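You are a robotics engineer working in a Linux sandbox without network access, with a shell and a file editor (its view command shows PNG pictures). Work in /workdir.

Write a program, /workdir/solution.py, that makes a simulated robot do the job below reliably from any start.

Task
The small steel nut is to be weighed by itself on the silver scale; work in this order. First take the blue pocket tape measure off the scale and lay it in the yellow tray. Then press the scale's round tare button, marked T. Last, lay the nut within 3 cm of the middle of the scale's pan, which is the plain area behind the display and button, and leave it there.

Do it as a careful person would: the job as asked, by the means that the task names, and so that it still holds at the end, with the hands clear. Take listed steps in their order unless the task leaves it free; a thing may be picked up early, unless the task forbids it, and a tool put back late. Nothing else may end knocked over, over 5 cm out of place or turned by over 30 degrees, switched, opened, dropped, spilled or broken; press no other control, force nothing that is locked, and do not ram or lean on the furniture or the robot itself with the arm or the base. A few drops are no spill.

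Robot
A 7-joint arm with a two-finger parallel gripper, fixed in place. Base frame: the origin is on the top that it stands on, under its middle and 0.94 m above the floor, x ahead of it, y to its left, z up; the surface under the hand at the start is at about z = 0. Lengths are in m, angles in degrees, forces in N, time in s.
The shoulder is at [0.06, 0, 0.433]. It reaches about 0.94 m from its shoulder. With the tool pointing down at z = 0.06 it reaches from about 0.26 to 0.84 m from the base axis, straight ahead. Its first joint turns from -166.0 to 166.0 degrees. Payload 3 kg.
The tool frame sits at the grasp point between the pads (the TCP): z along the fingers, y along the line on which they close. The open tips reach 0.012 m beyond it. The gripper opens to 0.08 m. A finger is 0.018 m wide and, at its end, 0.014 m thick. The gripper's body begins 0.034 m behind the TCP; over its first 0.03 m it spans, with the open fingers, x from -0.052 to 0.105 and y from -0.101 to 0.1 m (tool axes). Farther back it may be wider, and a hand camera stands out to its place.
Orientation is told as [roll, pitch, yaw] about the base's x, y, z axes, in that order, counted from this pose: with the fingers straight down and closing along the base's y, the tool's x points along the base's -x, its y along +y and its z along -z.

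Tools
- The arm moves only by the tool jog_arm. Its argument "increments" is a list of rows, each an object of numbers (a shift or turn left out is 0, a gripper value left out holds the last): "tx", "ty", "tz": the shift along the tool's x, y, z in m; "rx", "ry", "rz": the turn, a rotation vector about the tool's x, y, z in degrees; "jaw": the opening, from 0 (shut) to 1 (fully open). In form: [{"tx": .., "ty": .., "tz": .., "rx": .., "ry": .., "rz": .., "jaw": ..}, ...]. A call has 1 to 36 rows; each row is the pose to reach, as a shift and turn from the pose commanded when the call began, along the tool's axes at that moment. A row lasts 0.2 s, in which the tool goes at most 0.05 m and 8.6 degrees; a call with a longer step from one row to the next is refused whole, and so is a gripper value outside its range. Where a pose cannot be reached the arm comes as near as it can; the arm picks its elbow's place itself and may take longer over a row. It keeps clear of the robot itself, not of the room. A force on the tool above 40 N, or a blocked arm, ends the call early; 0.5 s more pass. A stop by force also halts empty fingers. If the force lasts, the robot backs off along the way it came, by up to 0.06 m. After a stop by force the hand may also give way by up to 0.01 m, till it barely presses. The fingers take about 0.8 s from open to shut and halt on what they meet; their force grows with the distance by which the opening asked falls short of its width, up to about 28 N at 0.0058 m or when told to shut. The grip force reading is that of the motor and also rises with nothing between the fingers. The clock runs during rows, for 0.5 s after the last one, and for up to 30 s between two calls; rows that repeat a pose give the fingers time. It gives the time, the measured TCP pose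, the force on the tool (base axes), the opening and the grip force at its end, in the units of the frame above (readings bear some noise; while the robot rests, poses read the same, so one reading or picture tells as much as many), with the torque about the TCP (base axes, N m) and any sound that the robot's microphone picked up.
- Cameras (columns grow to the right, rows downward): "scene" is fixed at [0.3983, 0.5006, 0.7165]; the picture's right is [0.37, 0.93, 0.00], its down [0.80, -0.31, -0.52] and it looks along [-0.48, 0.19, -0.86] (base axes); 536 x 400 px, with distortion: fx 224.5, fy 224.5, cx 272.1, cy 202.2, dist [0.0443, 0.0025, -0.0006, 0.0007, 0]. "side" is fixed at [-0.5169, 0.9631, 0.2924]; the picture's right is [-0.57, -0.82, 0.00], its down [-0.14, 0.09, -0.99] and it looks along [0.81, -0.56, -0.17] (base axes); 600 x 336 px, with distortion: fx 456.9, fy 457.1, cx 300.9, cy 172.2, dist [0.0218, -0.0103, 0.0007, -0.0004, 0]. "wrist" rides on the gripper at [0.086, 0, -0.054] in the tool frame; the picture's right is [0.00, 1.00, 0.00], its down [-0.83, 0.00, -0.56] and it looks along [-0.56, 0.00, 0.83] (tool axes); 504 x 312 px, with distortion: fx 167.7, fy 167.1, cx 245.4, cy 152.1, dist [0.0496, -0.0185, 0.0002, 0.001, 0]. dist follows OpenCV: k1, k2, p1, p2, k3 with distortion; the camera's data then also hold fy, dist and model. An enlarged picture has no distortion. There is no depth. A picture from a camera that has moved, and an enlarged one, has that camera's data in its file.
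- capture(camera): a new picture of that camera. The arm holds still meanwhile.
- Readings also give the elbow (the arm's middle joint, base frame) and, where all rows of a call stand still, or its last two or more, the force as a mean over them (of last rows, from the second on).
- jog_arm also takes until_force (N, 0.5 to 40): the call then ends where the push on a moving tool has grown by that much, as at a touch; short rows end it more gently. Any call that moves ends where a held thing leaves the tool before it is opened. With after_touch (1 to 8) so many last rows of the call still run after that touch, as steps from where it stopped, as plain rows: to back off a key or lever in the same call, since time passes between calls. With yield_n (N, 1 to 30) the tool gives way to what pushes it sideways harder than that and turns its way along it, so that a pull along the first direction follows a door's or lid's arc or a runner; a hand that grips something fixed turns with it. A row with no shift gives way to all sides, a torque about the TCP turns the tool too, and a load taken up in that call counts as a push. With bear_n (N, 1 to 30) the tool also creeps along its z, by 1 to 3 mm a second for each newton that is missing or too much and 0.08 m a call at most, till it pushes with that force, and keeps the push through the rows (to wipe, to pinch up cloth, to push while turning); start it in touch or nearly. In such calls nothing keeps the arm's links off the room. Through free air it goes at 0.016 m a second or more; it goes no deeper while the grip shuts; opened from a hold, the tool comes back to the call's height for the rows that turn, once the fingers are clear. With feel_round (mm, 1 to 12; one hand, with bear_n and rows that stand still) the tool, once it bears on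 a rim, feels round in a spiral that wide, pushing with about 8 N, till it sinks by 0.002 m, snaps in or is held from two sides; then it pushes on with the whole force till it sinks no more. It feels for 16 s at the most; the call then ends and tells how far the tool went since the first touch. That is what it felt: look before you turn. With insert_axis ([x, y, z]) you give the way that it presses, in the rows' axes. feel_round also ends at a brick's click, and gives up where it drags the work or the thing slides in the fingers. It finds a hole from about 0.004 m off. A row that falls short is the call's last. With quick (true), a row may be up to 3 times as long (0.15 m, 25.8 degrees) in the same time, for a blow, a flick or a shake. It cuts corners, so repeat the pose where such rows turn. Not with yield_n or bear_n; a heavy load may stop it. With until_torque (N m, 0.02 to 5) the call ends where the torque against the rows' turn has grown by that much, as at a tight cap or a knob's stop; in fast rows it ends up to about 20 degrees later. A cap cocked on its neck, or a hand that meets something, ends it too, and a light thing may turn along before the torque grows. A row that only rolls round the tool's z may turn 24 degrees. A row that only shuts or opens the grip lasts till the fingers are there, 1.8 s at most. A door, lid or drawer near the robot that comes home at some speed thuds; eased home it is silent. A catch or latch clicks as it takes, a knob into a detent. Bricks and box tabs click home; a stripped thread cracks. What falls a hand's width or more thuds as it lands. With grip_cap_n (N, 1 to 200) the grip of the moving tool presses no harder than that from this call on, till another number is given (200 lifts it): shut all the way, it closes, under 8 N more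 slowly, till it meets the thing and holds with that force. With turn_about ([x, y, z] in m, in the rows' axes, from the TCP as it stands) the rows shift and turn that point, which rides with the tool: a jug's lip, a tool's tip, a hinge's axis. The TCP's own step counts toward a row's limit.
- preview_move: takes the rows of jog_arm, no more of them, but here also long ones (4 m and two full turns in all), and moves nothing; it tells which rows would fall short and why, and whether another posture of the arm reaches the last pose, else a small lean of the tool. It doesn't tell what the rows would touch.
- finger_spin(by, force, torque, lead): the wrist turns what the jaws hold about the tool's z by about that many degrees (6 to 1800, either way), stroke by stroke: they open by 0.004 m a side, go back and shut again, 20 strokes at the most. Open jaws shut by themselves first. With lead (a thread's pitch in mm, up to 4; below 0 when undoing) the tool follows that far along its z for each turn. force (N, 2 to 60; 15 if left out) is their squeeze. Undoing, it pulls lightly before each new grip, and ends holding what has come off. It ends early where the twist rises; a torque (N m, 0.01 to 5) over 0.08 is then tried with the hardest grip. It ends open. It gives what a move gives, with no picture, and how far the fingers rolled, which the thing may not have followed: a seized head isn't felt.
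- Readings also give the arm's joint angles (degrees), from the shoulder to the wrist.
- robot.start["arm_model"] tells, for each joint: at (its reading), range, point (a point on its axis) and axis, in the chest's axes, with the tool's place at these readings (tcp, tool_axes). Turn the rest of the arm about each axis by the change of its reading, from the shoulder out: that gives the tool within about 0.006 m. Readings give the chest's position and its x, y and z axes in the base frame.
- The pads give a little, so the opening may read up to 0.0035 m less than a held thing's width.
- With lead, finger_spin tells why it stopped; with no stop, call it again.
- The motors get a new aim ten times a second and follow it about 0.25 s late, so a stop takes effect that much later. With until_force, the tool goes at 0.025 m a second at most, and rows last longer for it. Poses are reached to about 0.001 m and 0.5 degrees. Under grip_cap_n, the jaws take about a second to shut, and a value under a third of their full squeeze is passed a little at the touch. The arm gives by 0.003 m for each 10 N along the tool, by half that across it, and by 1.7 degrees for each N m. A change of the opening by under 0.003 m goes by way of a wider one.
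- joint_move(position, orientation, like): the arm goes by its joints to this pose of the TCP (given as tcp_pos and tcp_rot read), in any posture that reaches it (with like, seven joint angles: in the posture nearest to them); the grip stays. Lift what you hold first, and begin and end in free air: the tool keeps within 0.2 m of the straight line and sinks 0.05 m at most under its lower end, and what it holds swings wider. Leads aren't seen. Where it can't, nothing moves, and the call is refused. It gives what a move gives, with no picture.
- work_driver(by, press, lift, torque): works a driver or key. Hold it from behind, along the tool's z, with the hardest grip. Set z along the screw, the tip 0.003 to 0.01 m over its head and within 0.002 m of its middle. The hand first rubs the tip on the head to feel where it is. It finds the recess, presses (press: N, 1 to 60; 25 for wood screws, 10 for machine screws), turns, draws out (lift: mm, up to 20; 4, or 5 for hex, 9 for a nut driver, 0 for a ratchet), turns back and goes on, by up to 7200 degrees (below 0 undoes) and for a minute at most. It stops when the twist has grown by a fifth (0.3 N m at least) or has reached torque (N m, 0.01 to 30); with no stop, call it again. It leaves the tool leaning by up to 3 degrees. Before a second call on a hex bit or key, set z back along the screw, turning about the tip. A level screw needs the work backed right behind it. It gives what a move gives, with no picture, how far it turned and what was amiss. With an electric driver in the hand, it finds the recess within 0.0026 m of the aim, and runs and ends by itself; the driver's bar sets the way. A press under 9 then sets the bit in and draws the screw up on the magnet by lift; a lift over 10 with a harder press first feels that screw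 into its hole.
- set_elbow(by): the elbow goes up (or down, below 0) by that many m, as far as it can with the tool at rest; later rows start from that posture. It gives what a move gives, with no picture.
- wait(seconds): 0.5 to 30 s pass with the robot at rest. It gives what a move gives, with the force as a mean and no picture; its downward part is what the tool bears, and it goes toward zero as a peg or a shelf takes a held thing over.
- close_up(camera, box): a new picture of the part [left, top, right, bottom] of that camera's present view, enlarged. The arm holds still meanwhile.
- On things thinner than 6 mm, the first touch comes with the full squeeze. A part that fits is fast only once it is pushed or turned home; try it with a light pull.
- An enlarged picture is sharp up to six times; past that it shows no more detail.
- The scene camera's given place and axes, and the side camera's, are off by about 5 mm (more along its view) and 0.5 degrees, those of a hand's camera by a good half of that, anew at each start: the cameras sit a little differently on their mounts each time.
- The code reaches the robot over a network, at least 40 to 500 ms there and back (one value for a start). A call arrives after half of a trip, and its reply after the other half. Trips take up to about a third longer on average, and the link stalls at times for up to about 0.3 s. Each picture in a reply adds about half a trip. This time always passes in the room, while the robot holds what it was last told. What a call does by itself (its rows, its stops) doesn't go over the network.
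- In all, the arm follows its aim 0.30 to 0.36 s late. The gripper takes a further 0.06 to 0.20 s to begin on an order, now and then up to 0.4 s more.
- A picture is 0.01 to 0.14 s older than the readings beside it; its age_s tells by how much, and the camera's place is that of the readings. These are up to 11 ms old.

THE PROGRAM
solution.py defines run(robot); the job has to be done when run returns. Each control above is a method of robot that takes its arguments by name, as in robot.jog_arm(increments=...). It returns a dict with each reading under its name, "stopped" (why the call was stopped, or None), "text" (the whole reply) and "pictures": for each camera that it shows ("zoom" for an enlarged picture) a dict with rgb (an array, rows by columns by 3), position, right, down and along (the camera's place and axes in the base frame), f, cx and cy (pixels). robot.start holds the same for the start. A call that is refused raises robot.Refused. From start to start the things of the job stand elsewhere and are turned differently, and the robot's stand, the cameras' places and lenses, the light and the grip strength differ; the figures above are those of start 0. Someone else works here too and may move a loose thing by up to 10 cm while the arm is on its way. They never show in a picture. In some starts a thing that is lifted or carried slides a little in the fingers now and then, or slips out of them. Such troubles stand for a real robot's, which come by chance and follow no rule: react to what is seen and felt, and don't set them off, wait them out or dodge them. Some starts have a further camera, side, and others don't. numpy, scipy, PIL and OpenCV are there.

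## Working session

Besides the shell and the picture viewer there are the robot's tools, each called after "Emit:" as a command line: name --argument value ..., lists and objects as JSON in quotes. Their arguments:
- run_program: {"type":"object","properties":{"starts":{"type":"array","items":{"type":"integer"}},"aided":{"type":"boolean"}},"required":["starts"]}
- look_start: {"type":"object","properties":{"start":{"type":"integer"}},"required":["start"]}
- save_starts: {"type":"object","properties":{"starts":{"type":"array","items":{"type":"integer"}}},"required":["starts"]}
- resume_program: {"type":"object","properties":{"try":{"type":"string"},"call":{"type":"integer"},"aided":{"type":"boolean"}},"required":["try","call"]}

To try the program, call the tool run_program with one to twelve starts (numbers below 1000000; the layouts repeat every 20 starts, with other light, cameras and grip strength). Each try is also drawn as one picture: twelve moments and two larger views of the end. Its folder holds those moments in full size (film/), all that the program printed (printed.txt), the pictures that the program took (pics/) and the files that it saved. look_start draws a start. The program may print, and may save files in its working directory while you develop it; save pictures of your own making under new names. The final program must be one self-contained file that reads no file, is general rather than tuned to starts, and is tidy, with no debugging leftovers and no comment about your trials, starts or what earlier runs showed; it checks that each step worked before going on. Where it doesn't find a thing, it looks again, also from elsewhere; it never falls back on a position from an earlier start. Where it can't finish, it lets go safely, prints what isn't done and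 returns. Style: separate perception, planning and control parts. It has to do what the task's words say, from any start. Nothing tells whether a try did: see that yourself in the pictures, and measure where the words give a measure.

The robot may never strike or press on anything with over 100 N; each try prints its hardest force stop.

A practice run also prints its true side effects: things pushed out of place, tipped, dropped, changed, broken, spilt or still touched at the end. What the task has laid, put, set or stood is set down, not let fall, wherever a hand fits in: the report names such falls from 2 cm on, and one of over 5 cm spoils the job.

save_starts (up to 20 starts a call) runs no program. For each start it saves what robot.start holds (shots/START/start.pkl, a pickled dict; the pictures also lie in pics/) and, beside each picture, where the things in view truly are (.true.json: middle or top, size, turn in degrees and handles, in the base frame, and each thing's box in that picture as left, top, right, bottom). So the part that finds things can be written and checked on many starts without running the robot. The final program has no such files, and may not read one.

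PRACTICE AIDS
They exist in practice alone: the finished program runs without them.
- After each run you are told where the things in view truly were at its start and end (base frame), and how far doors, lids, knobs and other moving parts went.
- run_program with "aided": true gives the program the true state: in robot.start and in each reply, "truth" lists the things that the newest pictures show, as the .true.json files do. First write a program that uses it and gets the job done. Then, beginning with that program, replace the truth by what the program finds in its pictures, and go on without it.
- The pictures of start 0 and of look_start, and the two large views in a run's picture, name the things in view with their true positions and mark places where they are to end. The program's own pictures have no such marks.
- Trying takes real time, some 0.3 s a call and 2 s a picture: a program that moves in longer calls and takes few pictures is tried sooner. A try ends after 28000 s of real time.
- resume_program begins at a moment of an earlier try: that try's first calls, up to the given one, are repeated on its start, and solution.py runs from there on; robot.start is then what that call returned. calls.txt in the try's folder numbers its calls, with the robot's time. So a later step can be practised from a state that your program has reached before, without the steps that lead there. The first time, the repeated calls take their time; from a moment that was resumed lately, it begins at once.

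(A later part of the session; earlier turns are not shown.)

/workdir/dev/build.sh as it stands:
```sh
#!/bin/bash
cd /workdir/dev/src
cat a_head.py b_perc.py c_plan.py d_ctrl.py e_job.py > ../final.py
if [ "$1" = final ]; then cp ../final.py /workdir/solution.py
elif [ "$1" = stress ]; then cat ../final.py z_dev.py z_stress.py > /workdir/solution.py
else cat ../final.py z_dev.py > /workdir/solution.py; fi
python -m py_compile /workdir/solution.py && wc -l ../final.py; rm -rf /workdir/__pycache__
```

Emit:
run_program --starts '[408,401,406,418,411,402,409,413]' --aided true

```text
start 408: the program ran to its end; ended at 85 s after 55 calls; force stops 0; side effects: none; picture: runs/037_start408/film.png
truly, at the start (base frame, m): pocket tape measure middle [0.37, 0.714, 0.034], turned -135.0 degrees; yellow to test tray top [0.163, 0.348, 0.002], turned -114.0 degrees; parts scale tare button middle [0.261, 0.75, 0.019], slid to -0.0 (shut 0.0, open 0.002); nut middle [0.198, 0.693, 0.004], turned -135.0 degrees; parts scale pan top [0.373, 0.716, 0.018], turned -135.0 degrees; paper towel roll middle [0.41, 0.275, 0.105], turned -135.0 degrees; long cardboard box middle [0.576, 0.209, 0.068], turned -143.0 degrees; laptop lead middle [0.593, 0.392, 0.005]; laptop power supply middle [0.29, 0.092, 0.014], turned -135.0 degrees; work glove middle [0.378, 0.501, 0.011]; yellow tray middle [0.163, 0.348, 0.018], turned -114.0 degrees; right monitor screen middle [0.74, 0.163, 0.402], turned to 2.9 degrees (shut -4.0, open 14.0); right monitor middle [0.755, 0.144, 0.172], turned -142.0 degrees; pack of surface wipes middle [0.315, -0.074, 0.027], turned -131.0 degrees
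truly, at the end (base frame, m): pocket tape measure middle [0.159, 0.344, 0.02], turned -135.0 degrees; yellow to test tray top [0.163, 0.348, 0.002], turned -114.0 degrees; parts scale tare button middle [0.261, 0.75, 0.019], slid to -0.0 (shut 0.0, open 0.002); nut middle [0.198, 0.693, 0.004], turned -135.0 degrees; parts scale pan top [0.373, 0.716, 0.018], turned -135.0 degrees; yellow tray middle [0.163, 0.348, 0.018], turned -114.0 degrees; paper towel roll middle [0.41, 0.275, 0.105], turned -135.0 degrees; work glove middle [0.378, 0.501, 0.011]; laptop power supply middle [0.29, 0.092, 0.014], turned -135.0 degrees
truly, parts that move: parts scale tare button slides from 0 (shut) to 2 (open) mm: -0 at the start, -0 to -0 on the way, -0 at the end; right monitor screen turns from -4 (shut) to 14 (open) degrees: 2.9 at the start, 2.9 to 2.9 on the way, 2.9 at the end; pull-out desk tray slides from 0 (shut) to 250 (open) mm: 0 at the start, 0 to 0 on the way, 0 at the end; laptop lid turns from 0 (shut) to 125 (open) degrees: 96 at the start, 96 to 96 on the way, 96 at the end
   0.0 forced lean 24 
  78.3 Done: the tape measure is in the tray, the scale is tared, and the nut lies on its pan.
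  84.8 calls 55 pics 23 previews 4 real 243 cpu 6

start 401: the program ran to its end; ended at 88 s after 64 calls; force stops 0; side effects: none; picture: runs/037_start401/film.png
truly, at the start (base frame, m): pocket tape measure middle [0.441, 0.643, 0.034], turned -135.0 degrees; yellow to test tray top [0.189, 0.259, 0.002], turned -171.0 degrees; parts scale tare button middle [0.331, 0.68, 0.019], slid to -0.0 (shut 0.0, open 0.002); nut middle [0.269, 0.622, 0.004], turned -135.0 degrees; parts scale pan top [0.444, 0.645, 0.018], turned -135.0 degrees; paper towel roll middle [0.481, 0.204, 0.105], turned -135.0 degrees; work glove middle [0.449, 0.43, 0.011]; long cardboard box middle [0.647, 0.138, 0.068], turned -143.0 degrees; laptop lead middle [0.664, 0.322, 0.005]; yellow tray middle [0.189, 0.259, 0.018], turned -171.0 degrees; parts scale middle [0.431, 0.658, 0.009], turned -135.0 degrees; laptop power supply middle [0.361, 0.021, 0.014], turned -135.0 degrees; right monitor screen middle [0.811, 0.093, 0.402], turned to 2.9 degrees (shut -4.0, open 14.0)
truly, at the end (base frame, m): pocket tape measure middle [0.19, 0.258, 0.02], turned -167.0 degrees; yellow to test tray top [0.189, 0.259, 0.002], turned -171.0 degrees; parts scale tare button middle [0.331, 0.68, 0.019], slid to -0.0 (shut 0.0, open 0.002); nut middle [0.269, 0.622, 0.004], turned -135.0 degrees; parts scale pan top [0.444, 0.645, 0.018], turned -135.0 degrees; yellow tray middle [0.189, 0.259, 0.018], turned -171.0 degrees; paper towel roll middle [0.481, 0.204, 0.105], turned -135.0 degrees; laptop power supply middle [0.361, 0.021, 0.014], turned -135.0 degrees; work glove middle [0.449, 0.43, 0.011]
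truly, parts that move: parts scale tare button slides from 0 (shut) to 2 (open) mm: -0 at the start, -0 to -0 on the way, -0 at the end; right monitor screen turns from -4 (shut) to 14 (open) degrees: 2.9 at the start, 2.9 to 2.9 on the way, 2.9 at the end; laptop lid turns from 0 (shut) to 125 (open) degrees: 96 at the start, 96 to 96 on the way, 96 at the end
   0.0 forced lean 24 from the far side
  82.5 Done: the tape measure is in the tray, the scale is tared, and the nut lies on its pan.
  88.4 calls 64 pics 27 previews 7 real 233 cpu 6

start 406: the program ran to its end; ended at 102 s after 58 calls; force stops 0; side effects: none; picture: runs/037_start406/film.png
truly, at the start (base frame, m): pocket tape measure middle [0.405, 0.679, 0.034], turned -135.0 degrees; yellow to test tray top [0.036, 0.459, 0.002], turned -21.0 degrees; parts scale tare button middle [0.296, 0.715, 0.019], slid to -0.0 (shut 0.0, open 0.002); nut middle [0.233, 0.658, 0.004], turned -135.0 degrees; parts scale pan top [0.408, 0.68, 0.018], turned -135.0 degrees; paper towel roll middle [0.445, 0.24, 0.105], turned -135.0 degrees; work glove middle [0.414, 0.465, 0.011]; laptop power supply middle [0.325, 0.057, 0.014], turned -135.0 degrees; long cardboard box middle [0.612, 0.173, 0.068], turned -143.0 degrees; yellow tray middle [0.036, 0.459, 0.018], turned -21.0 degrees; laptop lead middle [0.628, 0.357, 0.005]
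truly, at the end (base frame, m): pocket tape measure middle [0.036, 0.456, 0.02], turned -136.0 degrees; yellow to test tray top [0.036, 0.459, 0.002], turned -21.0 degrees; parts scale tare button middle [0.296, 0.715, 0.019], slid to -0.0 (shut 0.0, open 0.002); nut middle [0.233, 0.658, 0.004], turned -135.0 degrees; parts scale pan top [0.408, 0.68, 0.018], turned -135.0 degrees; yellow tray middle [0.036, 0.459, 0.018], turned -21.0 degrees; work glove middle [0.414, 0.465, 0.011]
truly, parts that move: parts scale tare button slides from 0 (shut) to 2 (open) mm: -0 at the start, -0 to -0 on the way, -0 at the end; pull-out desk tray slides from 0 (shut) to 250 (open) mm: 0 at the start, 0 to 0 on the way, 0 at the end; laptop lid turns from 0 (shut) to 125 (open) degrees: 96 at the start, 96 to 96 on the way, 96 at the end
   0.0 forced lean 24 from the far side
  94.1 Done: the tape measure is in the tray, the scale is tared, and the nut lies on its pan.
 101.9 calls 58 pics 25 previews 4 real 279 cpu 7

start 418: the program ran to its end; ended at 103 s after 60 calls; force stops 0; side effects: none; picture: runs/037_start418/film.png
truly, at the start (base frame, m): pocket tape measure middle [0.37, 0.714, 0.034], turned -135.0 degrees; yellow to test tray top [0.076, 0.572, 0.002], turned 99.0 degrees; parts scale tare button middle [0.261, 0.75, 0.019], slid to -0.0 (shut 0.0, open 0.002); nut middle [0.198, 0.693, 0.004], turned -135.0 degrees; parts scale pan top [0.373, 0.716, 0.018], turned -135.0 degrees; paper towel roll middle [0.41, 0.275, 0.105], turned -135.0 degrees; long cardboard box middle [0.576, 0.209, 0.068], turned -143.0 degrees; right monitor screen middle [0.74, 0.163, 0.402], turned to 2.9 degrees (shut -4.0, open 14.0); laptop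 lead middle [0.593, 0.392, 0.005]; right monitor middle [0.755, 0.144, 0.172], turned -142.0 degrees; work glove middle [0.378, 0.501, 0.011]; laptop power supply middle [0.29, 0.092, 0.014], turned -135.0 degrees
truly, at the end (base frame, m): pocket tape measure middle [0.072, 0.571, 0.02], turned -135.0 degrees; yellow to test tray top [0.075, 0.572, 0.002], turned 99.0 degrees; parts scale tare button middle [0.261, 0.75, 0.019], slid to -0.0 (shut 0.0, open 0.002); nut middle [0.198, 0.693, 0.004], turned -135.0 degrees; parts scale pan top [0.373, 0.716, 0.018], turned -135.0 degrees; yellow tray middle [0.075, 0.572, 0.018], turned 99.0 degrees; work glove middle [0.378, 0.501, 0.011]; parts scale middle [0.36, 0.729, 0.009], turned -135.0 degrees
truly, parts that move: parts scale tare button slides from 0 (shut) to 2 (open) mm: -0 at the start, -0 to -0 on the way, -0 at the end; right monitor screen turns from -4 (shut) to 14 (open) degrees: 2.9 at the start, 2.9 to 2.9 on the way, 2.9 at the end; laptop lid turns from 0 (shut) to 125 (open) degrees: 96 at the start, 96 to 96 on the way, 96 at the end
   0.0 forced lean 24 
  94.6 Done: the tape measure is in the tray, the scale is tared, and the nut lies on its pan.
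 102.6 calls 60 pics 27 previews 4 real 277 cpu 8

start 411: the program ran to its end; ended at 76 s after 56 calls; force stops 0; side effects: none; picture: runs/037_start411/film.png
truly, at the start (base frame, m): pocket tape measure middle [0.717, 0.193, 0.034], turned 180.0 degrees; yellow to test tray top [0.214, 0.297, 0.002], turned -26.0 degrees; parts scale tare button middle [0.665, 0.296, 0.019], slid to -0.0 (shut 0.0, open 0.002); nut middle [0.58, 0.3, 0.004], turned 180.0 degrees; parts scale pan top [0.72, 0.192, 0.018], turned 180.0 degrees; paper towel roll middle [0.434, -0.146, 0.105], turned 180.0 degrees; long cardboard box middle [0.505, -0.31, 0.068], turned 172.0 degrees; right monitor screen middle [0.589, -0.458, 0.402], turned to 2.9 degrees (shut -4.0, open 14.0); laptop lead middle [0.646, -0.192, 0.005]; work glove middle [0.572, 0.036, 0.011]; laptop power supply middle [0.22, -0.19, 0.014], turned 180.0 degrees; right monitor middle [0.586, -0.482, 0.172], turned 173.0 degrees
truly, at the end (base frame, m): pocket tape measure middle [0.21, 0.3, 0.02], turned -180.0 degrees; yellow to test tray top [0.214, 0.297, 0.002], turned -26.0 degrees; parts scale tare button middle [0.665, 0.296, 0.019], slid to -0.0 (shut 0.0, open 0.002); nut middle [0.58, 0.3, 0.004], turned 180.0 degrees; parts scale pan top [0.72, 0.192, 0.018], turned 180.0 degrees; yellow tray middle [0.214, 0.297, 0.018], turned -26.0 degrees
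truly, parts that move: parts scale tare button slides from 0 (shut) to 2 (open) mm: -0 at the start, -0 to -0 on the way, -0 at the end; right monitor screen turns from -4 (shut) to 14 (open) degrees: 2.9 at the start, 2.9 to 2.9 on the way, 2.9 at the end; laptop lid turns from 0 (shut) to 125 (open) degrees: 96 at the start, 96 to 96 on the way, 96 at the end
   0.0 forced lean 16 
  69.9 Done: the tape measure is in the tray, the scale is tared, and the nut lies on its pan.
  75.6 calls 56 pics 25 previews 3 real 210 cpu 5

start 402: the program ran to its end; ended at 99 s after 54 calls; force stops 0; side effects: none; picture: runs/037_start402/film.png
truly, at the start (base frame, m): pocket tape measure middle [0.441, 0.643, 0.034], turned -135.0 degrees; yellow to test tray top [0.156, 0.556, 0.002], turned 130.0 degrees; parts scale tare button middle [0.331, 0.68, 0.019], slid to -0.0 (shut 0.0, open 0.002); nut middle [0.269, 0.622, 0.004], turned -135.0 degrees; parts scale pan top [0.444, 0.645, 0.018], turned -135.0 degrees; work glove middle [0.449, 0.43, 0.011]; yellow tray middle [0.156, 0.556, 0.018], turned 130.0 degrees; paper towel roll middle [0.481, 0.204, 0.105], turned -135.0 degrees; parts scale middle [0.431, 0.658, 0.009], turned -135.0 degrees
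truly, at the end (base frame, m): pocket tape measure middle [0.152, 0.552, 0.02], turned -135.0 degrees; yellow to test tray top [0.156, 0.557, 0.002], turned 130.0 degrees; parts scale tare button middle [0.331, 0.68, 0.019], slid to -0.0 (shut 0.0, open 0.002); nut middle [0.269, 0.622, 0.004], turned -135.0 degrees; parts scale pan top [0.444, 0.645, 0.018], turned -135.0 degrees; yellow tray middle [0.156, 0.557, 0.018], turned 130.0 degrees; parts scale middle [0.431, 0.658, 0.009], turned -135.0 degrees; work glove middle [0.449, 0.43, 0.011]
truly, parts that move: parts scale tare button slides from 0 (shut) to 2 (open) mm: -0 at the start, -0 to -0 on the way, -0 at the end; laptop lid turns from 0 (shut) to 125 (open) degrees: 96 at the start, 96 to 96 on the way, 96 at the end
   0.0 forced lean 24 
  90.2 Done: the tape measure is in the tray, the scale is tared, and the nut lies on its pan.
  98.6 calls 54 pics 22 previews 4 real 267 cpu 6

start 409: the program ran to its end; ended at 79 s after 52 calls; force stops 0; side effects: none; picture: runs/037_start409/film.png
truly, at the start (base frame, m): pocket tape measure middle [0.405, 0.679, 0.034], turned -135.0 degrees; yellow to test tray top [0.115, 0.482, 0.002], turned 160.0 degrees; parts scale tare button middle [0.296, 0.715, 0.019], slid to -0.0 (shut 0.0, open 0.002); nut middle [0.233, 0.658, 0.004], turned -135.0 degrees; parts scale pan top [0.408, 0.68, 0.018], turned -135.0 degrees; paper towel roll middle [0.445, 0.24, 0.105], turned -135.0 degrees; long cardboard box middle [0.612, 0.173, 0.068], turned -143.0 degrees; right monitor screen middle [0.776, 0.128, 0.402], turned to 2.9 degrees (shut -4.0, open 14.0); laptop lead middle [0.628, 0.357, 0.005]; work glove middle [0.414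, 0.465, 0.011]; right monitor middle [0.79, 0.109, 0.172], turned -142.0 degrees; laptop power supply middle [0.325, 0.057, 0.014], turned -135.0 degrees
truly, at the end (base frame, m): pocket tape measure middle [0.114, 0.478, 0.02], turned -135.0 degrees; yellow to test tray top [0.115, 0.482, 0.002], turned 160.0 degrees; parts scale tare button middle [0.296, 0.715, 0.019], slid to -0.0 (shut 0.0, open 0.002); nut middle [0.233, 0.658, 0.004], turned -135.0 degrees; parts scale pan top [0.408, 0.68, 0.018], turned -135.0 degrees; yellow tray middle [0.115, 0.482, 0.018], turned 160.0 degrees; work glove middle [0.414, 0.465, 0.011]; parts scale middle [0.396, 0.693, 0.009], turned -135.0 degrees; paper towel roll middle [0.445, 0.24, 0.105], turned -135.0 degrees
truly, parts that move: parts scale tare button slides from 0 (shut) to 2 (open) mm: -0 at the start, -0 to -0 on the way, -0 at the end; right monitor screen turns from -4 (shut) to 14 (open) degrees: 2.9 at the start, 2.9 to 2.9 on the way, 2.9 at the end; laptop lid turns from 0 (shut) to 125 (open) degrees: 96 at the start, 96 to 96 on the way, 96 at the end
   0.0 forced lean 16 
  71.9 Done: the tape measure is in the tray, the scale is tared, and the nut lies on its pan.
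  78.7 calls 52 pics 22 previews 4 real 209 cpu 6

start 413: the program ran to its end; ended at 90 s after 62 calls; force stops 0; side effects: none; picture: runs/037_start413/film.png
truly, at the start (base frame, m): pocket tape measure middle [0.37, 0.643, 0.034], turned -135.0 degrees; yellow to test tray top [0.014, 0.354, 0.002], turned 0.0 degrees; parts scale tare button middle [0.261, 0.68, 0.019], slid to -0.0 (shut 0.0, open 0.002); nut middle [0.198, 0.622, 0.004], turned -135.0 degrees; parts scale pan top [0.373, 0.645, 0.018], turned -135.0 degrees; yellow tray middle [0.014, 0.354, 0.018], turned 0.0 degrees; work glove middle [0.378, 0.43, 0.011]
truly, at the end (base frame, m): pocket tape measure middle [0.011, 0.349, 0.02], turned -135.0 degrees; yellow to test tray top [0.014, 0.354, 0.002], turned 0.0 degrees; parts scale tare button middle [0.261, 0.68, 0.019], slid to -0.0 (shut 0.0, open 0.002); nut middle [0.198, 0.622, 0.004], turned -135.0 degrees; parts scale pan top [0.373, 0.645, 0.018], turned -135.0 degrees; yellow tray middle [0.014, 0.354, 0.018], turned 0.0 degrees; work glove middle [0.378, 0.43, 0.011]; paper towel roll middle [0.41, 0.204, 0.105], turned -135.0 degrees
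truly, parts that move: parts scale tare button slides from 0 (shut) to 2 (open) mm: -0 at the start, -0 to -0 on the way, -0 at the end; pull-out desk tray slides from 0 (shut) to 250 (open) mm: 0 at the start, 0 to 0 on the way, 0 at the end; laptop lid turns from 0 (shut) to 125 (open) degrees: 96 at the start, 96 to 96 on the way, 96 at the end
   0.0 forced lean 24 
  83.8 Done: the tape measure is in the tray, the scale is tared, and the nut lies on its pan.
  90.3 calls 62 pics 26 previews 5 real 236 cpu 7
```

```bash
cd /workdir && for d in runs/037_*; do echo "== $d"; grep -E "until_force|'jaw': 0.0\}|'jaw': 0.9[0-9]*\}|measure_sag|thud" $d/log.txt | sed -E 's/ +/ /g' | cut -c1-150; done; dev/build.sh final && cp solution.py dev/final_v4.py && md5sum solution.py && diff dev/final_v3.py solution.py
```

```text
== runs/037_start401
 48.6 36 jog_arm 21 {'until_force': 5} [0.4449, 0.6434, 0.0347] [-0.1, 24.3, -135.2] F [-0.18, 0.26, -0.11] gap 0.08 
 50.4 37 jog_arm 1 {} {'jaw': 0.0} [0.4449, 0.6435, 0.0349] [-0.1, 24.3, -135.2] F [-0.08, 0.05, -0.07] gap 0.0647 
 50.4 measure_sag 0.002056416742210923
 58.2 measure_sag 0.0027178123146017474
 71.1 52 jog_arm 31 {'until_force': 3} [0.1927, 0.2581, 0.0301] [-0.1, 8.1, -167.1] F [-0.5, -0.4, 0.0] gap 0.0647 stopped in row 19: the force on the
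 72.3 53 jog_arm 1 {} {'jaw': 0.95} [0.1927, 0.2581, 0.0301] [-0.1, 8.1, -167.1] F [0.17, 0.09, -0.05] gap 0.0762 
== runs/037_start402
 57.0 31 jog_arm 21 {'until_force': 5} [0.4442, 0.6441, 0.0364] [0.2, -23.9, 45.1] F [-0.1, 0.1, -0.18] gap 0.0799 
 59.5 32 jog_arm 1 {} {'jaw': 0.0} [0.4443, 0.6441, 0.0365] [0.2, -23.9, 45.1] F [-0.09, 0.02, 0.1] gap 0.065 
 59.5 measure_sag -0.0007647077022791826
 66.1 measure_sag 0.0013466845344868167
 81.6 44 jog_arm 31 {'until_force': 3} [0.155, 0.5538, 0.0314] [0.2, -8.2, 45.1] F [0.5, 0.3, 0.2] gap 0.0648 stopped in row 21: the force on the tool
 83.1 45 jog_arm 1 {} {'jaw': 0.95} [0.155, 0.5538, 0.0314] [0.2, -8.2, 45.1] F [0.05, -0.17, 0.39] gap 0.076 
== runs/037_start406
 56.7 33 jog_arm 21 {'until_force': 5} [0.3776, 0.7411, 0.0369] [0.1, 23.9, -135.8] F [0.0, 0.01, -0.04] gap 0.0799 
 59.0 34 jog_arm 1 {} {'jaw': 0.0} [0.3775, 0.7412, 0.037] [0.1, 23.9, -135.9] F [-0.17, 0.12, 0.25] gap 0.0649 
 59.0 measure_sag 0.0019559948680035015
 67.4 measure_sag 0.0018105188886911178
 81.1 46 jog_arm 31 {'until_force': 3} [0.038, 0.4567, 0.0323] [-0.1, 7.9, -135.8] F [-0.1, 0.0, 0.7] gap 0.0649 stopped in row 19: the force on the t
 82.6 47 jog_arm 1 {} {'jaw': 0.95} [0.038, 0.4567, 0.0323] [-0.1, 7.9, -135.8] F [0.16, 0.33, 0.08] gap 0.0758 
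== runs/037_start408
 49.1 32 jog_arm 21 {'until_force': 5} [0.3733, 0.7146, 0.0355] [-0.2, -24.1, 45.5] F [-0.02, 0.02, -0.35] gap 0.0797 
 51.0 33 jog_arm 1 {} {'jaw': 0.0} [0.3733, 0.7147, 0.0356] [-0.2, -24.1, 45.5] F [0.07, 0.07, 0.0] gap 0.0648 
 51.0 measure_sag -0.0002413577445661702
 58.8 measure_sag 0.0016789524399680872
 71.0 45 jog_arm 32 {'until_force': 3} [0.1612, 0.3449, 0.0308] [0.0, -8.1, 45.6] F [-0.3, -0.3, 1.3] gap 0.0648 stopped in row 21: the force on the t
 72.3 46 jog_arm 1 {} {'jaw': 0.95} [0.1612, 0.3449, 0.0308] [0.0, -8.0, 45.6] F [0.17, -0.2, -0.18] gap 0.0759 
== runs/037_start409
 42.2 29 jog_arm 20 {'until_force': 5} [0.4101, 0.68, 0.0359] [0.3, -16.0, 44.8] F [-0.17, 0.02, -0.16] gap 0.0799 
 44.6 30 jog_arm 1 {} {'jaw': 0.0} [0.4102, 0.68, 0.0361] [0.3, -16.0, 44.8] F [-0.01, 0.1, 0.23] gap 0.0649 
 44.6 measure_sag -0.0003193644643953719
 51.1 measure_sag 0.0008524207464973427
 64.1 42 jog_arm 30 {'until_force': 3} [0.1171, 0.4812, 0.0266] [0.0, -8.0, 44.9] F [0.3, 0.5, 0.6] gap 0.0649 stopped in row 21: the force on the too
 65.4 43 jog_arm 1 {} {'jaw': 0.95} [0.1174, 0.4802, 0.0264] [0.0, -8.0, 44.9] F [0.07, -0.04, 0.01] gap 0.0759 
== runs/037_start411
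 42.2 36 jog_arm 21 {'until_force': 5} [0.7228, 0.2622, 0.0359] [0.1, -15.9, 0.2] F [0.05, -0.25, -0.08] gap 0.0799 
 44.2 37 jog_arm 1 {} {'jaw': 0.0} [0.7229, 0.2623, 0.0358] [-0.3, -16.1, 0.3] F [-0.15, 0.06, 0.42] gap 0.0649 
 44.2 measure_sag 0.0005478907040828915
 52.7 measure_sag 0.0013723645783023722
 62.1 46 jog_arm 30 {'until_force': 3} [0.2147, 0.2995, 0.0268] [0.1, -8.0, 0.4] F [1.1, -0.3, 0.3] gap 0.0649 stopped in row 21: the force on the too
 63.4 47 jog_arm 1 {} {'jaw': 0.95} [0.2147, 0.2995, 0.0267] [0.1, -8.0, 0.4] F [0.04, 0.14, -0.06] gap 0.0756 
== runs/037_start413
 53.2 39 jog_arm 21 {'until_force': 5} [0.3297, 0.6935, 0.0354] [-0.1, -23.7, 44.8] F [-0.18, -0.08, 0.15] gap 0.0801 
 55.4 40 jog_arm 1 {} {'jaw': 0.0} [0.3297, 0.6936, 0.0355] [-0.1, -23.7, 44.8] F [-0.07, -0.15, 0.2] gap 0.065 
 55.4 measure_sag -0.0003863654916885853
 63.4 measure_sag 0.001589076648220611
 76.0 52 jog_arm 32 {'until_force': 3} [0.0146, 0.3513, 0.0303] [0.0, -8.0, 45.0] F [0.6, -0.1, -0.5] gap 0.065 stopped in row 20: the force on the to
 77.2 53 jog_arm 1 {} {'jaw': 0.95} [0.0146, 0.3513, 0.0303] [0.0, -8.0, 45.0] F [-0.45, 0.04, -0.04] gap 0.0759 
== runs/037_start418
 61.8 37 jog_arm 21 {'until_force': 5} [0.374, 0.7181, 0.0378] [0.1, -23.9, 45.6] F [0.19, 0.05, -0.09] gap 0.0801 
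 64.0 38 jog_arm 1 {} {'jaw': 0.0} [0.3741, 0.7182, 0.0378] [0.0, -24.0, 45.6] F [-0.14, -0.63, 1.73] gap 0.0647 
 64.0 measure_sag -0.0009833411667823297
 71.2 measure_sag 0.000577318471134694
 85.4 50 jog_arm 31 {'until_force': 3} [0.0768, 0.5749, 0.0319] [0.1, -8.4, 45.7] F [-0.1, 1.1, 1.0] gap 0.0647 stopped in row 21: the force on the to
 87.6 51 jog_arm 1 {} {'jaw': 0.95} [0.0768, 0.5749, 0.0319] [0.1, -8.3, 45.7] F [0.08, -0.21, -0.03] gap 0.0758 
1364 ../final.py
a8f11e5cfc69d4b35af7b8fdf857337e  solution.py
551a552
> LEAN_OVER_TRAY = 8
761a763,770
> def righted(hold):
>     """A hold on the tape measure with the hand tipped back, if need be, to a lean that clears the tray's rim."""
>     lean = -np.degrees(np.arcsin(hold.hand.axes[2, 0]))
>     pose = hand(hold.hand.position, hand_yaw(hold.hand), np.clip(lean, -LEAN_OVER_TRAY, LEAN_OVER_TRAY))
>     tape = hold.carried(pose)
>     return Hold(hold.name, pose, tape, tape.to_base(TAPE_CASE)[:, 2].min())
> 
> 
1259,1260c1268,1270
<         start, height = self.arm.pose, self.hold.height_for(TRAY_RIM + 0.01)
<         placings = untried_first(tape_placings(self.hold, self.scout.seen[TRAY], start), self.tried)
---
>         start, hold = self.arm.pose, righted(self.hold)
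>         height = hold.height_for(TRAY_RIM + 0.01)
>         placings = untried_first(tape_placings(hold, self.scout.seen[TRAY], start), self.tried)
```

```bash
cd /workdir && md5sum solution.py dev/final_v4.py && wc -l solution.py && ls
```

```text
a8f11e5cfc69d4b35af7b8fdf857337e  solution.py
a8f11e5cfc69d4b35af7b8fdf857337e  dev/final_v4.py
1364 solution.py
dev
pics
runs
shots
solution.py
start0
```

Emit:
run_program --starts '[4000,4001,4002,4003,4004,4005,4006,4007,4008,4009]' --aided false

```text
start 4000: the program ran to its end; ended at 150 s after 107 calls; force stops 0; side effects: none; picture: runs/038_start4000/film.png
truly, at the start (base frame, m): pocket tape measure middle [0.335, 0.679, 0.034], turned -135.0 degrees; yellow to test tray top [0.044, 0.46, 0.002], turned -53.0 degrees; parts scale tare button middle [0.225, 0.715, 0.019], slid to -0.0 (shut 0.0, open 0.002); nut middle [0.163, 0.658, 0.004], turned -135.0 degrees; parts scale pan top [0.338, 0.68, 0.018], turned -135.0 degrees; paper towel roll middle [0.375, 0.24, 0.105], turned -135.0 degrees; long cardboard box middle [0.541, 0.173, 0.068], turned -143.0 degrees; work glove middle [0.343, 0.465, 0.011]; laptop power supply middle [0.255, 0.057, 0.014], turned -135.0 degrees; laptop lead middle [0.558, 0.357, 0.005]; right monitor screen middle [0.705, 0.128, 0.402], turned to 2.9 degrees (shut -4.0, open 14.0); yellow tray middle [0.044, 0.46, 0.018], turned -53.0 degrees
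truly, at the end (base frame, m): pocket tape measure middle [0.041, 0.456, 0.02], turned -135.0 degrees; yellow to test tray top [0.044, 0.46, 0.002], turned -53.0 degrees; parts scale tare button middle [0.225, 0.715, 0.019], slid to -0.0 (shut 0.0, open 0.002); nut middle [0.342, 0.679, 0.022], turned -173.0 degrees; parts scale pan top [0.338, 0.68, 0.018], turned -135.0 degrees; yellow tray middle [0.044, 0.46, 0.018], turned -53.0 degrees; work glove middle [0.343, 0.465, 0.011]; paper towel roll middle [0.375, 0.24, 0.105], turned -135.0 degrees; parts scale middle [0.325, 0.693, 0.009], turned -135.0 degrees; pull-out desk tray middle [0.326, 0.608, -0.099], slid to 0.0 (shut 0.0, open 0.25)
truly, parts that move: parts scale tare button slides from 0 (shut) to 2 (open) mm: -0 at the start, -0 to 2 on the way, -0 at the end; right monitor screen turns from -4 (shut) to 14 (open) degrees: 2.9 at the start, 2.9 to 2.9 on the way, 2.9 at the end; pull-out desk tray slides from 0 (shut) to 250 (open) mm: 0 at the start, 0 to 0 on the way, 0 at the end; laptop lid turns from 0 (shut) to 125 (open) degrees: 96 at the start, 96 to 96 on the way, 96 at the end
Done: the tape measure is in the tray, the scale is tared, and the nut lies on its pan.

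start 4001: the program ran to its end; ended at 175 s after 121 calls; force stops 0; side effects: none; picture: runs/038_start4001/film.png
truly, at the start (base frame, m): pocket tape measure middle [0.441, 0.643, 0.034], turned -135.0 degrees; yellow to test tray top [0.19, 0.259, 0.002], turned -171.0 degrees; parts scale tare button middle [0.331, 0.68, 0.019], slid to -0.0 (shut 0.0, open 0.002); nut middle [0.269, 0.622, 0.004], turned -135.0 degrees; parts scale pan top [0.444, 0.645, 0.018], turned -135.0 degrees; yellow tray middle [0.19, 0.259, 0.018], turned -171.0 degrees; work glove middle [0.449, 0.43, 0.011]; parts scale middle [0.431, 0.658, 0.009], turned -135.0 degrees
truly, at the end (base frame, m): pocket tape measure middle [0.188, 0.252, 0.02], turned -99.0 degrees; yellow to test tray top [0.19, 0.259, 0.002], turned -171.0 degrees; parts scale tare button middle [0.331, 0.68, 0.019], slid to -0.0 (shut 0.0, open 0.002); nut middle [0.44, 0.643, 0.022], turned -121.0 degrees; parts scale pan top [0.444, 0.645, 0.018], turned -135.0 degrees; yellow tray middle [0.19, 0.259, 0.018], turned -171.0 degrees; paper towel roll middle [0.481, 0.204, 0.105], turned -135.0 degrees; laptop power supply middle [0.361, 0.021, 0.014], turned -135.0 degrees; work glove middle [0.449, 0.43, 0.011]
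truly, parts that move: parts scale tare button slides from 0 (shut) to 2 (open) mm: -0 at the start, -0 to 2 on the way, -0 at the end; laptop lid turns from 0 (shut) to 125 (open) degrees: 96 at the start, 96 to 96 on the way, 96 at the end
Trying again to lay the tape measure in the tray: the tape measure slipped out of the fingers.
Done: the tape measure is in the tray, the scale is tared, and the nut lies on its pan.

start 4002: the program ran to its end; ended at 150 s after 115 calls; force stops 0; side effects: none; picture: runs/038_start4002/film.png
truly, at the start (base frame, m): pocket tape measure middle [0.441, 0.643, 0.034], turned -135.0 degrees; yellow to test tray top [0.156, 0.557, 0.002], turned 130.0 degrees; parts scale tare button middle [0.331, 0.68, 0.019], slid to -0.0 (shut 0.0, open 0.002); nut middle [0.269, 0.622, 0.004], turned -135.0 degrees; parts scale pan top [0.444, 0.645, 0.018], turned -135.0 degrees; paper towel roll middle [0.481, 0.204, 0.105], turned -135.0 degrees; long cardboard box middle [0.647, 0.138, 0.068], turned -143.0 degrees; right monitor screen middle [0.811, 0.093, 0.402], turned to 2.9 degrees (shut -4.0, open 14.0); laptop lead middle [0.664, 0.322, 0.005]; work glove middle [0.449, 0.43, 0.011]; laptop power supply middle [0.361, 0.021, 0.014], turned -135.0 degrees; right monitor middle [0.826, 0.073, 0.172], turned -142.0 degrees
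truly, at the end (base frame, m): pocket tape measure middle [0.153, 0.552, 0.02], turned -134.0 degrees; yellow to test tray top [0.156, 0.557, 0.002], turned 130.0 degrees; parts scale tare button middle [0.331, 0.68, 0.019], slid to -0.0 (shut 0.0, open 0.002); nut middle [0.444, 0.642, 0.022], turned -120.0 degrees; parts scale pan top [0.444, 0.645, 0.018], turned -135.0 degrees; yellow tray middle [0.156, 0.557, 0.018], turned 130.0 degrees; parts scale middle [0.431, 0.658, 0.009], turned -135.0 degrees; work glove middle [0.449, 0.43, 0.011]
truly, parts that move: parts scale tare button slides from 0 (shut) to 2 (open) mm: -0 at the start, -0 to 2 on the way, -0 at the end; right monitor screen turns from -4 (shut) to 14 (open) degrees: 2.9 at the start, 2.9 to 2.9 on the way, 2.9 at the end; laptop lid turns from 0 (shut) to 125 (open) degrees: 96 at the start, 96 to 96 on the way, 96 at the end
Trying again to lay the tape measure in the tray: the tape measure slipped out of the fingers.
Done: the tape measure is in the tray, the scale is tared, and the nut lies on its pan.

start 4003: the program ran to its end; ended at 142 s after 104 calls; force stops 0; side effects: none; picture: runs/038_start4003/film.png
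truly, at the start (base frame, m): pocket tape measure middle [0.405, 0.608, 0.034], turned -135.0 degrees; yellow to test tray top [0.159, 0.292, 0.002], turned 79.0 degrees; parts scale tare button middle [0.296, 0.644, 0.019], slid to -0.0 (shut 0.0, open 0.002); nut middle [0.233, 0.587, 0.004], turned -135.0 degrees; parts scale pan top [0.408, 0.61, 0.018], turned -135.0 degrees; yellow tray middle [0.159, 0.292, 0.018], turned 79.0 degrees
truly, at the end (base frame, m): pocket tape measure middle [0.155, 0.292, 0.02], turned -147.0 degrees; yellow to test tray top [0.159, 0.291, 0.002], turned 79.0 degrees; parts scale tare button middle [0.296, 0.644, 0.019], slid to -0.0 (shut 0.0, open 0.002); nut middle [0.41, 0.606, 0.022], turned -120.0 degrees; parts scale pan top [0.408, 0.61, 0.018], turned -135.0 degrees; yellow tray middle [0.159, 0.291, 0.018], turned 79.0 degrees; paper towel roll middle [0.445, 0.169, 0.105], turned -135.0 degrees; work glove middle [0.414, 0.395, 0.011]; laptop power supply middle [0.325, -0.014, 0.014], turned -135.0 degrees; parts scale middle [0.396, 0.623, 0.009], turned -135.0 degrees
truly, parts that move: parts scale tare button slides from 0 (shut) to 2 (open) mm: -0 at the start, -0 to 2 on the way, -0 at the end; laptop lid turns from 0 (shut) to 125 (open) degrees: 96 at the start, 96 to 96 on the way, 96 at the end
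Done: the tape measure is in the tray, the scale is tared, and the nut lies on its pan.

start 4004: the program ran to its end; ended at 153 s after 98 calls; force stops 0; side effects: none; picture: runs/038_start4004/film.png
truly, at the start (base frame, m): pocket tape measure middle [0.406, 0.608, 0.034], turned -135.0 degrees; yellow to test tray top [0.035, 0.397, 0.002], turned 98.0 degrees; parts scale tare button middle [0.296, 0.644, 0.019], slid to -0.0 (shut 0.0, open 0.002); nut middle [0.233, 0.587, 0.004], turned -135.0 degrees; parts scale pan top [0.409, 0.61, 0.018], turned -135.0 degrees; yellow tray middle [0.035, 0.397, 0.018], turned 98.0 degrees; work glove middle [0.414, 0.395, 0.011]; parts scale middle [0.396, 0.622, 0.009], turned -135.0 degrees; paper towel roll middle [0.445, 0.169, 0.105], turned -135.0 degrees; pull-out desk tray middle [0.397, 0.537, -0.099], slid to 0.0 (shut 0.0, open 0.25)
truly, at the end (base frame, m): pocket tape measure middle [0.031, 0.394, 0.02], turned -135.0 degrees; yellow to test tray top [0.035, 0.397, 0.002], turned 98.0 degrees; parts scale tare button middle [0.296, 0.644, 0.019], slid to -0.0 (shut 0.0, open 0.002); nut middle [0.407, 0.607, 0.022], turned -119.0 degrees; parts scale pan top [0.409, 0.61, 0.018], turned -135.0 degrees; yellow tray middle [0.035, 0.397, 0.018], turned 98.0 degrees; work glove middle [0.414, 0.395, 0.011]
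truly, parts that move: parts scale tare button slides from 0 (shut) to 2 (open) mm: -0 at the start, -0 to 2 on the way, -0 at the end; pull-out desk tray slides from 0 (shut) to 250 (open) mm: 0 at the start, 0 to 0 on the way, 0 at the end; laptop lid turns from 0 (shut) to 125 (open) degrees: 96 at the start, 96 to 96 on the way, 96 at the end
Done: the tape measure is in the tray, the scale is tared, and the nut lies on its pan.

start 4005: the program ran to its end; ended at 136 s after 103 calls; force stops 0; side effects: none; picture: runs/038_start4005/film.png
truly, at the start (base frame, m): pocket tape measure middle [0.406, 0.608, 0.034], turned -135.0 degrees; yellow to test tray top [0.107, 0.419, 0.002], turned -23.0 degrees; parts scale tare button middle [0.296, 0.644, 0.019], slid to -0.0 (shut 0.0, open 0.002); nut middle [0.233, 0.587, 0.004], turned -135.0 degrees; parts scale pan top [0.409, 0.61, 0.018], turned -135.0 degrees; yellow tray middle [0.107, 0.419, 0.018], turned -23.0 degrees
truly, at the end (base frame, m): pocket tape measure middle [0.1, 0.417, 0.02], turned -134.0 degrees; yellow to test tray top [0.107, 0.419, 0.002], turned -23.0 degrees; parts scale tare button middle [0.296, 0.644, 0.019], slid to -0.0 (shut 0.0, open 0.002); nut middle [0.408, 0.612, 0.022], turned -119.0 degrees; parts scale pan top [0.409, 0.61, 0.018], turned -135.0 degrees; yellow tray middle [0.107, 0.419, 0.018], turned -23.0 degrees; work glove middle [0.414, 0.395, 0.011]; parts scale middle [0.396, 0.622, 0.009], turned -135.0 degrees; paper towel roll middle [0.445, 0.169, 0.105], turned -135.0 degrees
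truly, parts that move: parts scale tare button slides from 0 (shut) to 2 (open) mm: -0 at the start, -0 to 2 on the way, -0 at the end; laptop lid turns from 0 (shut) to 125 (open) degrees: 96 at the start, 96 to 96 on the way, 96 at the end
Done: the tape measure is in the tray, the scale is tared, and the nut lies on its pan.

start 4006: the program ran to its end; ended at 145 s after 102 calls; force stops 0; side effects: none; picture: runs/038_start4006/film.png
truly, at the start (base frame, m): pocket tape measure middle [0.405, 0.679, 0.034], turned -135.0 degrees; yellow to test tray top [0.036, 0.459, 0.002], turned -21.0 degrees; parts scale tare button middle [0.296, 0.715, 0.019], slid to -0.0 (shut 0.0, open 0.002); nut middle [0.233, 0.658, 0.004], turned -135.0 degrees; parts scale pan top [0.408, 0.68, 0.018], turned -135.0 degrees; paper towel roll middle [0.445, 0.24, 0.105], turned -135.0 degrees; work glove middle [0.414, 0.465, 0.011]; yellow tray middle [0.036, 0.459, 0.018], turned -21.0 degrees; laptop power supply middle [0.325, 0.057, 0.014], turned -135.0 degrees; parts scale middle [0.396, 0.693, 0.009], turned -135.0 degrees; long cardboard box middle [0.612, 0.173, 0.068], turned -143.0 degrees; laptop lead middle [0.628, 0.357, 0.005]
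truly, at the end (base frame, m): pocket tape measure middle [0.032, 0.455, 0.02], turned -135.0 degrees; yellow to test tray top [0.036, 0.459, 0.002], turned -21.0 degrees; parts scale tare button middle [0.296, 0.715, 0.019], slid to -0.0 (shut 0.0, open 0.002); nut middle [0.409, 0.68, 0.022], turned -118.0 degrees; parts scale pan top [0.408, 0.68, 0.018], turned -135.0 degrees; yellow tray middle [0.036, 0.459, 0.018], turned -21.0 degrees; work glove middle [0.414, 0.465, 0.011]
truly, parts that move: parts scale tare button slides from 0 (shut) to 2 (open) mm: -0 at the start, -0 to 2 on the way, -0 at the end; laptop lid turns from 0 (shut) to 125 (open) degrees: 96 at the start, 96 to 96 on the way, 96 at the end
Done: the tape measure is in the tray, the scale is tared, and the nut lies on its pan.

start 4007: the program ran to its end; ended at 131 s after 97 calls; force stops 0; side effects: none; picture: runs/038_start4007/film.png
truly, at the start (base frame, m): pocket tape measure middle [0.335, 0.608, 0.034], turned -135.0 degrees; yellow to test tray top [-0.006, 0.352, 0.002], turned -34.0 degrees; parts scale tare button middle [0.225, 0.644, 0.019], slid to -0.0 (shut 0.0, open 0.002); nut middle [0.163, 0.587, 0.004], turned -135.0 degrees; parts scale pan top [0.338, 0.61, 0.018], turned -135.0 degrees; work glove middle [0.343, 0.395, 0.011]; parts scale middle [0.325, 0.622, 0.009], turned -135.0 degrees; paper towel roll middle [0.375, 0.169, 0.105], turned -135.0 degrees; laptop lid middle [0.604, 0.687, 0.159], turned to 96.0 degrees (shut 0.0, open 125.0); laptop lead middle [0.558, 0.286, 0.005]; yellow tray middle [-0.006, 0.352, 0.018], turned -34.0 degrees
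truly, at the end (base frame, m): pocket tape measure middle [-0.013, 0.351, 0.02], turned -135.0 degrees; yellow to test tray top [-0.006, 0.352, 0.002], turned -34.0 degrees; parts scale tare button middle [0.225, 0.644, 0.019], slid to -0.0 (shut 0.0, open 0.002); nut middle [0.335, 0.609, 0.022], turned -175.0 degrees; parts scale pan top [0.338, 0.61, 0.018], turned -135.0 degrees; yellow tray middle [-0.006, 0.352, 0.018], turned -34.0 degrees; work glove middle [0.343, 0.395, 0.011]; paper towel roll middle [0.375, 0.169, 0.105], turned -135.0 degrees
truly, parts that move: parts scale tare button slides from 0 (shut) to 2 (open) mm: -0 at the start, -0 to 2 on the way, -0 at the end; laptop lid turns from 0 (shut) to 125 (open) degrees: 96 at the start, 96 to 96 on the way, 96 at the end
Done: the tape measure is in the tray, the scale is tared, and the nut lies on its pan.

start 4008: the program ran to its end; ended at 136 s after 96 calls; force stops 0; side effects: none; picture: runs/038_start4008/film.png
truly, at the start (base frame, m): pocket tape measure middle [0.37, 0.714, 0.034], turned -135.0 degrees; yellow to test tray top [0.163, 0.348, 0.002], turned -114.0 degrees; parts scale tare button middle [0.261, 0.75, 0.019], slid to -0.0 (shut 0.0, open 0.002); nut middle [0.198, 0.693, 0.004], turned -135.0 degrees; parts scale pan top [0.373, 0.716, 0.018], turned -135.0 degrees; paper towel roll middle [0.41, 0.275, 0.105], turned -135.0 degrees; long cardboard box middle [0.576, 0.209, 0.068], turned -143.0 degrees; right monitor screen middle [0.74, 0.163, 0.402], turned to 2.9 degrees (shut -4.0, open 14.0); laptop lead middle [0.593, 0.392, 0.005]; right monitor middle [0.755, 0.144, 0.172], turned -142.0 degrees; laptop power supply middle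 [0.29, 0.092, 0.014], turned -135.0 degrees; work glove middle [0.378, 0.501, 0.011]; yellow tray middle [0.163, 0.348, 0.018], turned -114.0 degrees; fuse carton middle [0.46, -0.177, 0.208], turned -140.0 degrees; pack of surface wipes middle [0.315, -0.074, 0.027], turned -131.0 degrees
truly, at the end (base frame, m): pocket tape measure middle [0.159, 0.344, 0.02], turned -135.0 degrees; yellow to test tray top [0.163, 0.348, 0.002], turned -114.0 degrees; parts scale tare button middle [0.261, 0.75, 0.019], slid to -0.0 (shut 0.0, open 0.002); nut middle [0.369, 0.709, 0.022], turned -174.0 degrees; parts scale pan top [0.373, 0.716, 0.018], turned -135.0 degrees; yellow tray middle [0.163, 0.348, 0.018], turned -114.0 degrees; paper towel roll middle [0.41, 0.275, 0.105], turned -135.0 degrees; work glove middle [0.378, 0.501, 0.011]; laptop power supply middle [0.29, 0.092, 0.014], turned -135.0 degrees
truly, parts that move: parts scale tare button slides from 0 (shut) to 2 (open) mm: -0 at the start, -0 to 2 on the way, -0 at the end; right monitor screen turns from -4 (shut) to 14 (open) degrees: 2.9 at the start, 2.9 to 2.9 on the way, 2.9 at the end; laptop lid turns from 0 (shut) to 125 (open) degrees: 96 at the start, 96 to 96 on the way, 96 at the end
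Done: the tape measure is in the tray, the scale is tared, and the nut lies on its pan.

start 4009: the program ran to its end; ended at 169 s after 104 calls; force stops 0; side effects: none; picture: runs/038_start4009/film.png
truly, at the start (base frame, m): pocket tape measure middle [0.406, 0.679, 0.034], turned -135.0 degrees; yellow to test tray top [0.115, 0.482, 0.002], turned 160.0 degrees; parts scale tare button middle [0.296, 0.715, 0.019], slid to -0.0 (shut 0.0, open 0.002); nut middle [0.233, 0.658, 0.004], turned -135.0 degrees; parts scale pan top [0.409, 0.68, 0.018], turned -135.0 degrees; paper towel roll middle [0.445, 0.239, 0.105], turned -135.0 degrees; work glove middle [0.414, 0.465, 0.011]; long cardboard box middle [0.612, 0.173, 0.068], turned -143.0 degrees; laptop power supply middle [0.325, 0.057, 0.014], turned -135.0 degrees; laptop lead middle [0.628, 0.357, 0.005]; yellow tray middle [0.115, 0.482, 0.018], turned 160.0 degrees; right monitor screen middle [0.776, 0.128, 0.402], turned to 2.9 degrees (shut -4.0, open 14.0)
truly, at the end (base frame, m): pocket tape measure middle [0.109, 0.48, 0.02], turned -135.0 degrees; yellow to test tray top [0.115, 0.482, 0.002], turned 160.0 degrees; parts scale tare button middle [0.296, 0.715, 0.019], slid to -0.0 (shut 0.0, open 0.002); nut middle [0.403, 0.679, 0.022], turned -177.0 degrees; parts scale pan top [0.409, 0.68, 0.018], turned -135.0 degrees; yellow tray middle [0.115, 0.482, 0.018], turned 160.0 degrees; work glove middle [0.414, 0.465, 0.011]; parts scale middle [0.396, 0.693, 0.009], turned -135.0 degrees; paper towel roll middle [0.445, 0.239, 0.105], turned -135.0 degrees
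truly, parts that move: parts scale tare button slides from 0 (shut) to 2 (open) mm: -0 at the start, -0 to 2 on the way, -0 at the end; right monitor screen turns from -4 (shut) to 14 (open) degrees: 2.9 at the start, 2.9 to 2.9 on the way, 2.9 at the end; laptop lid turns from 0 (shut) to 125 (open) degrees: 96 at the start, 96 to 96 on the way, 96 at the end
Done: the tape measure is in the tray, the scale is tared, and the nut lies on its pan.
```

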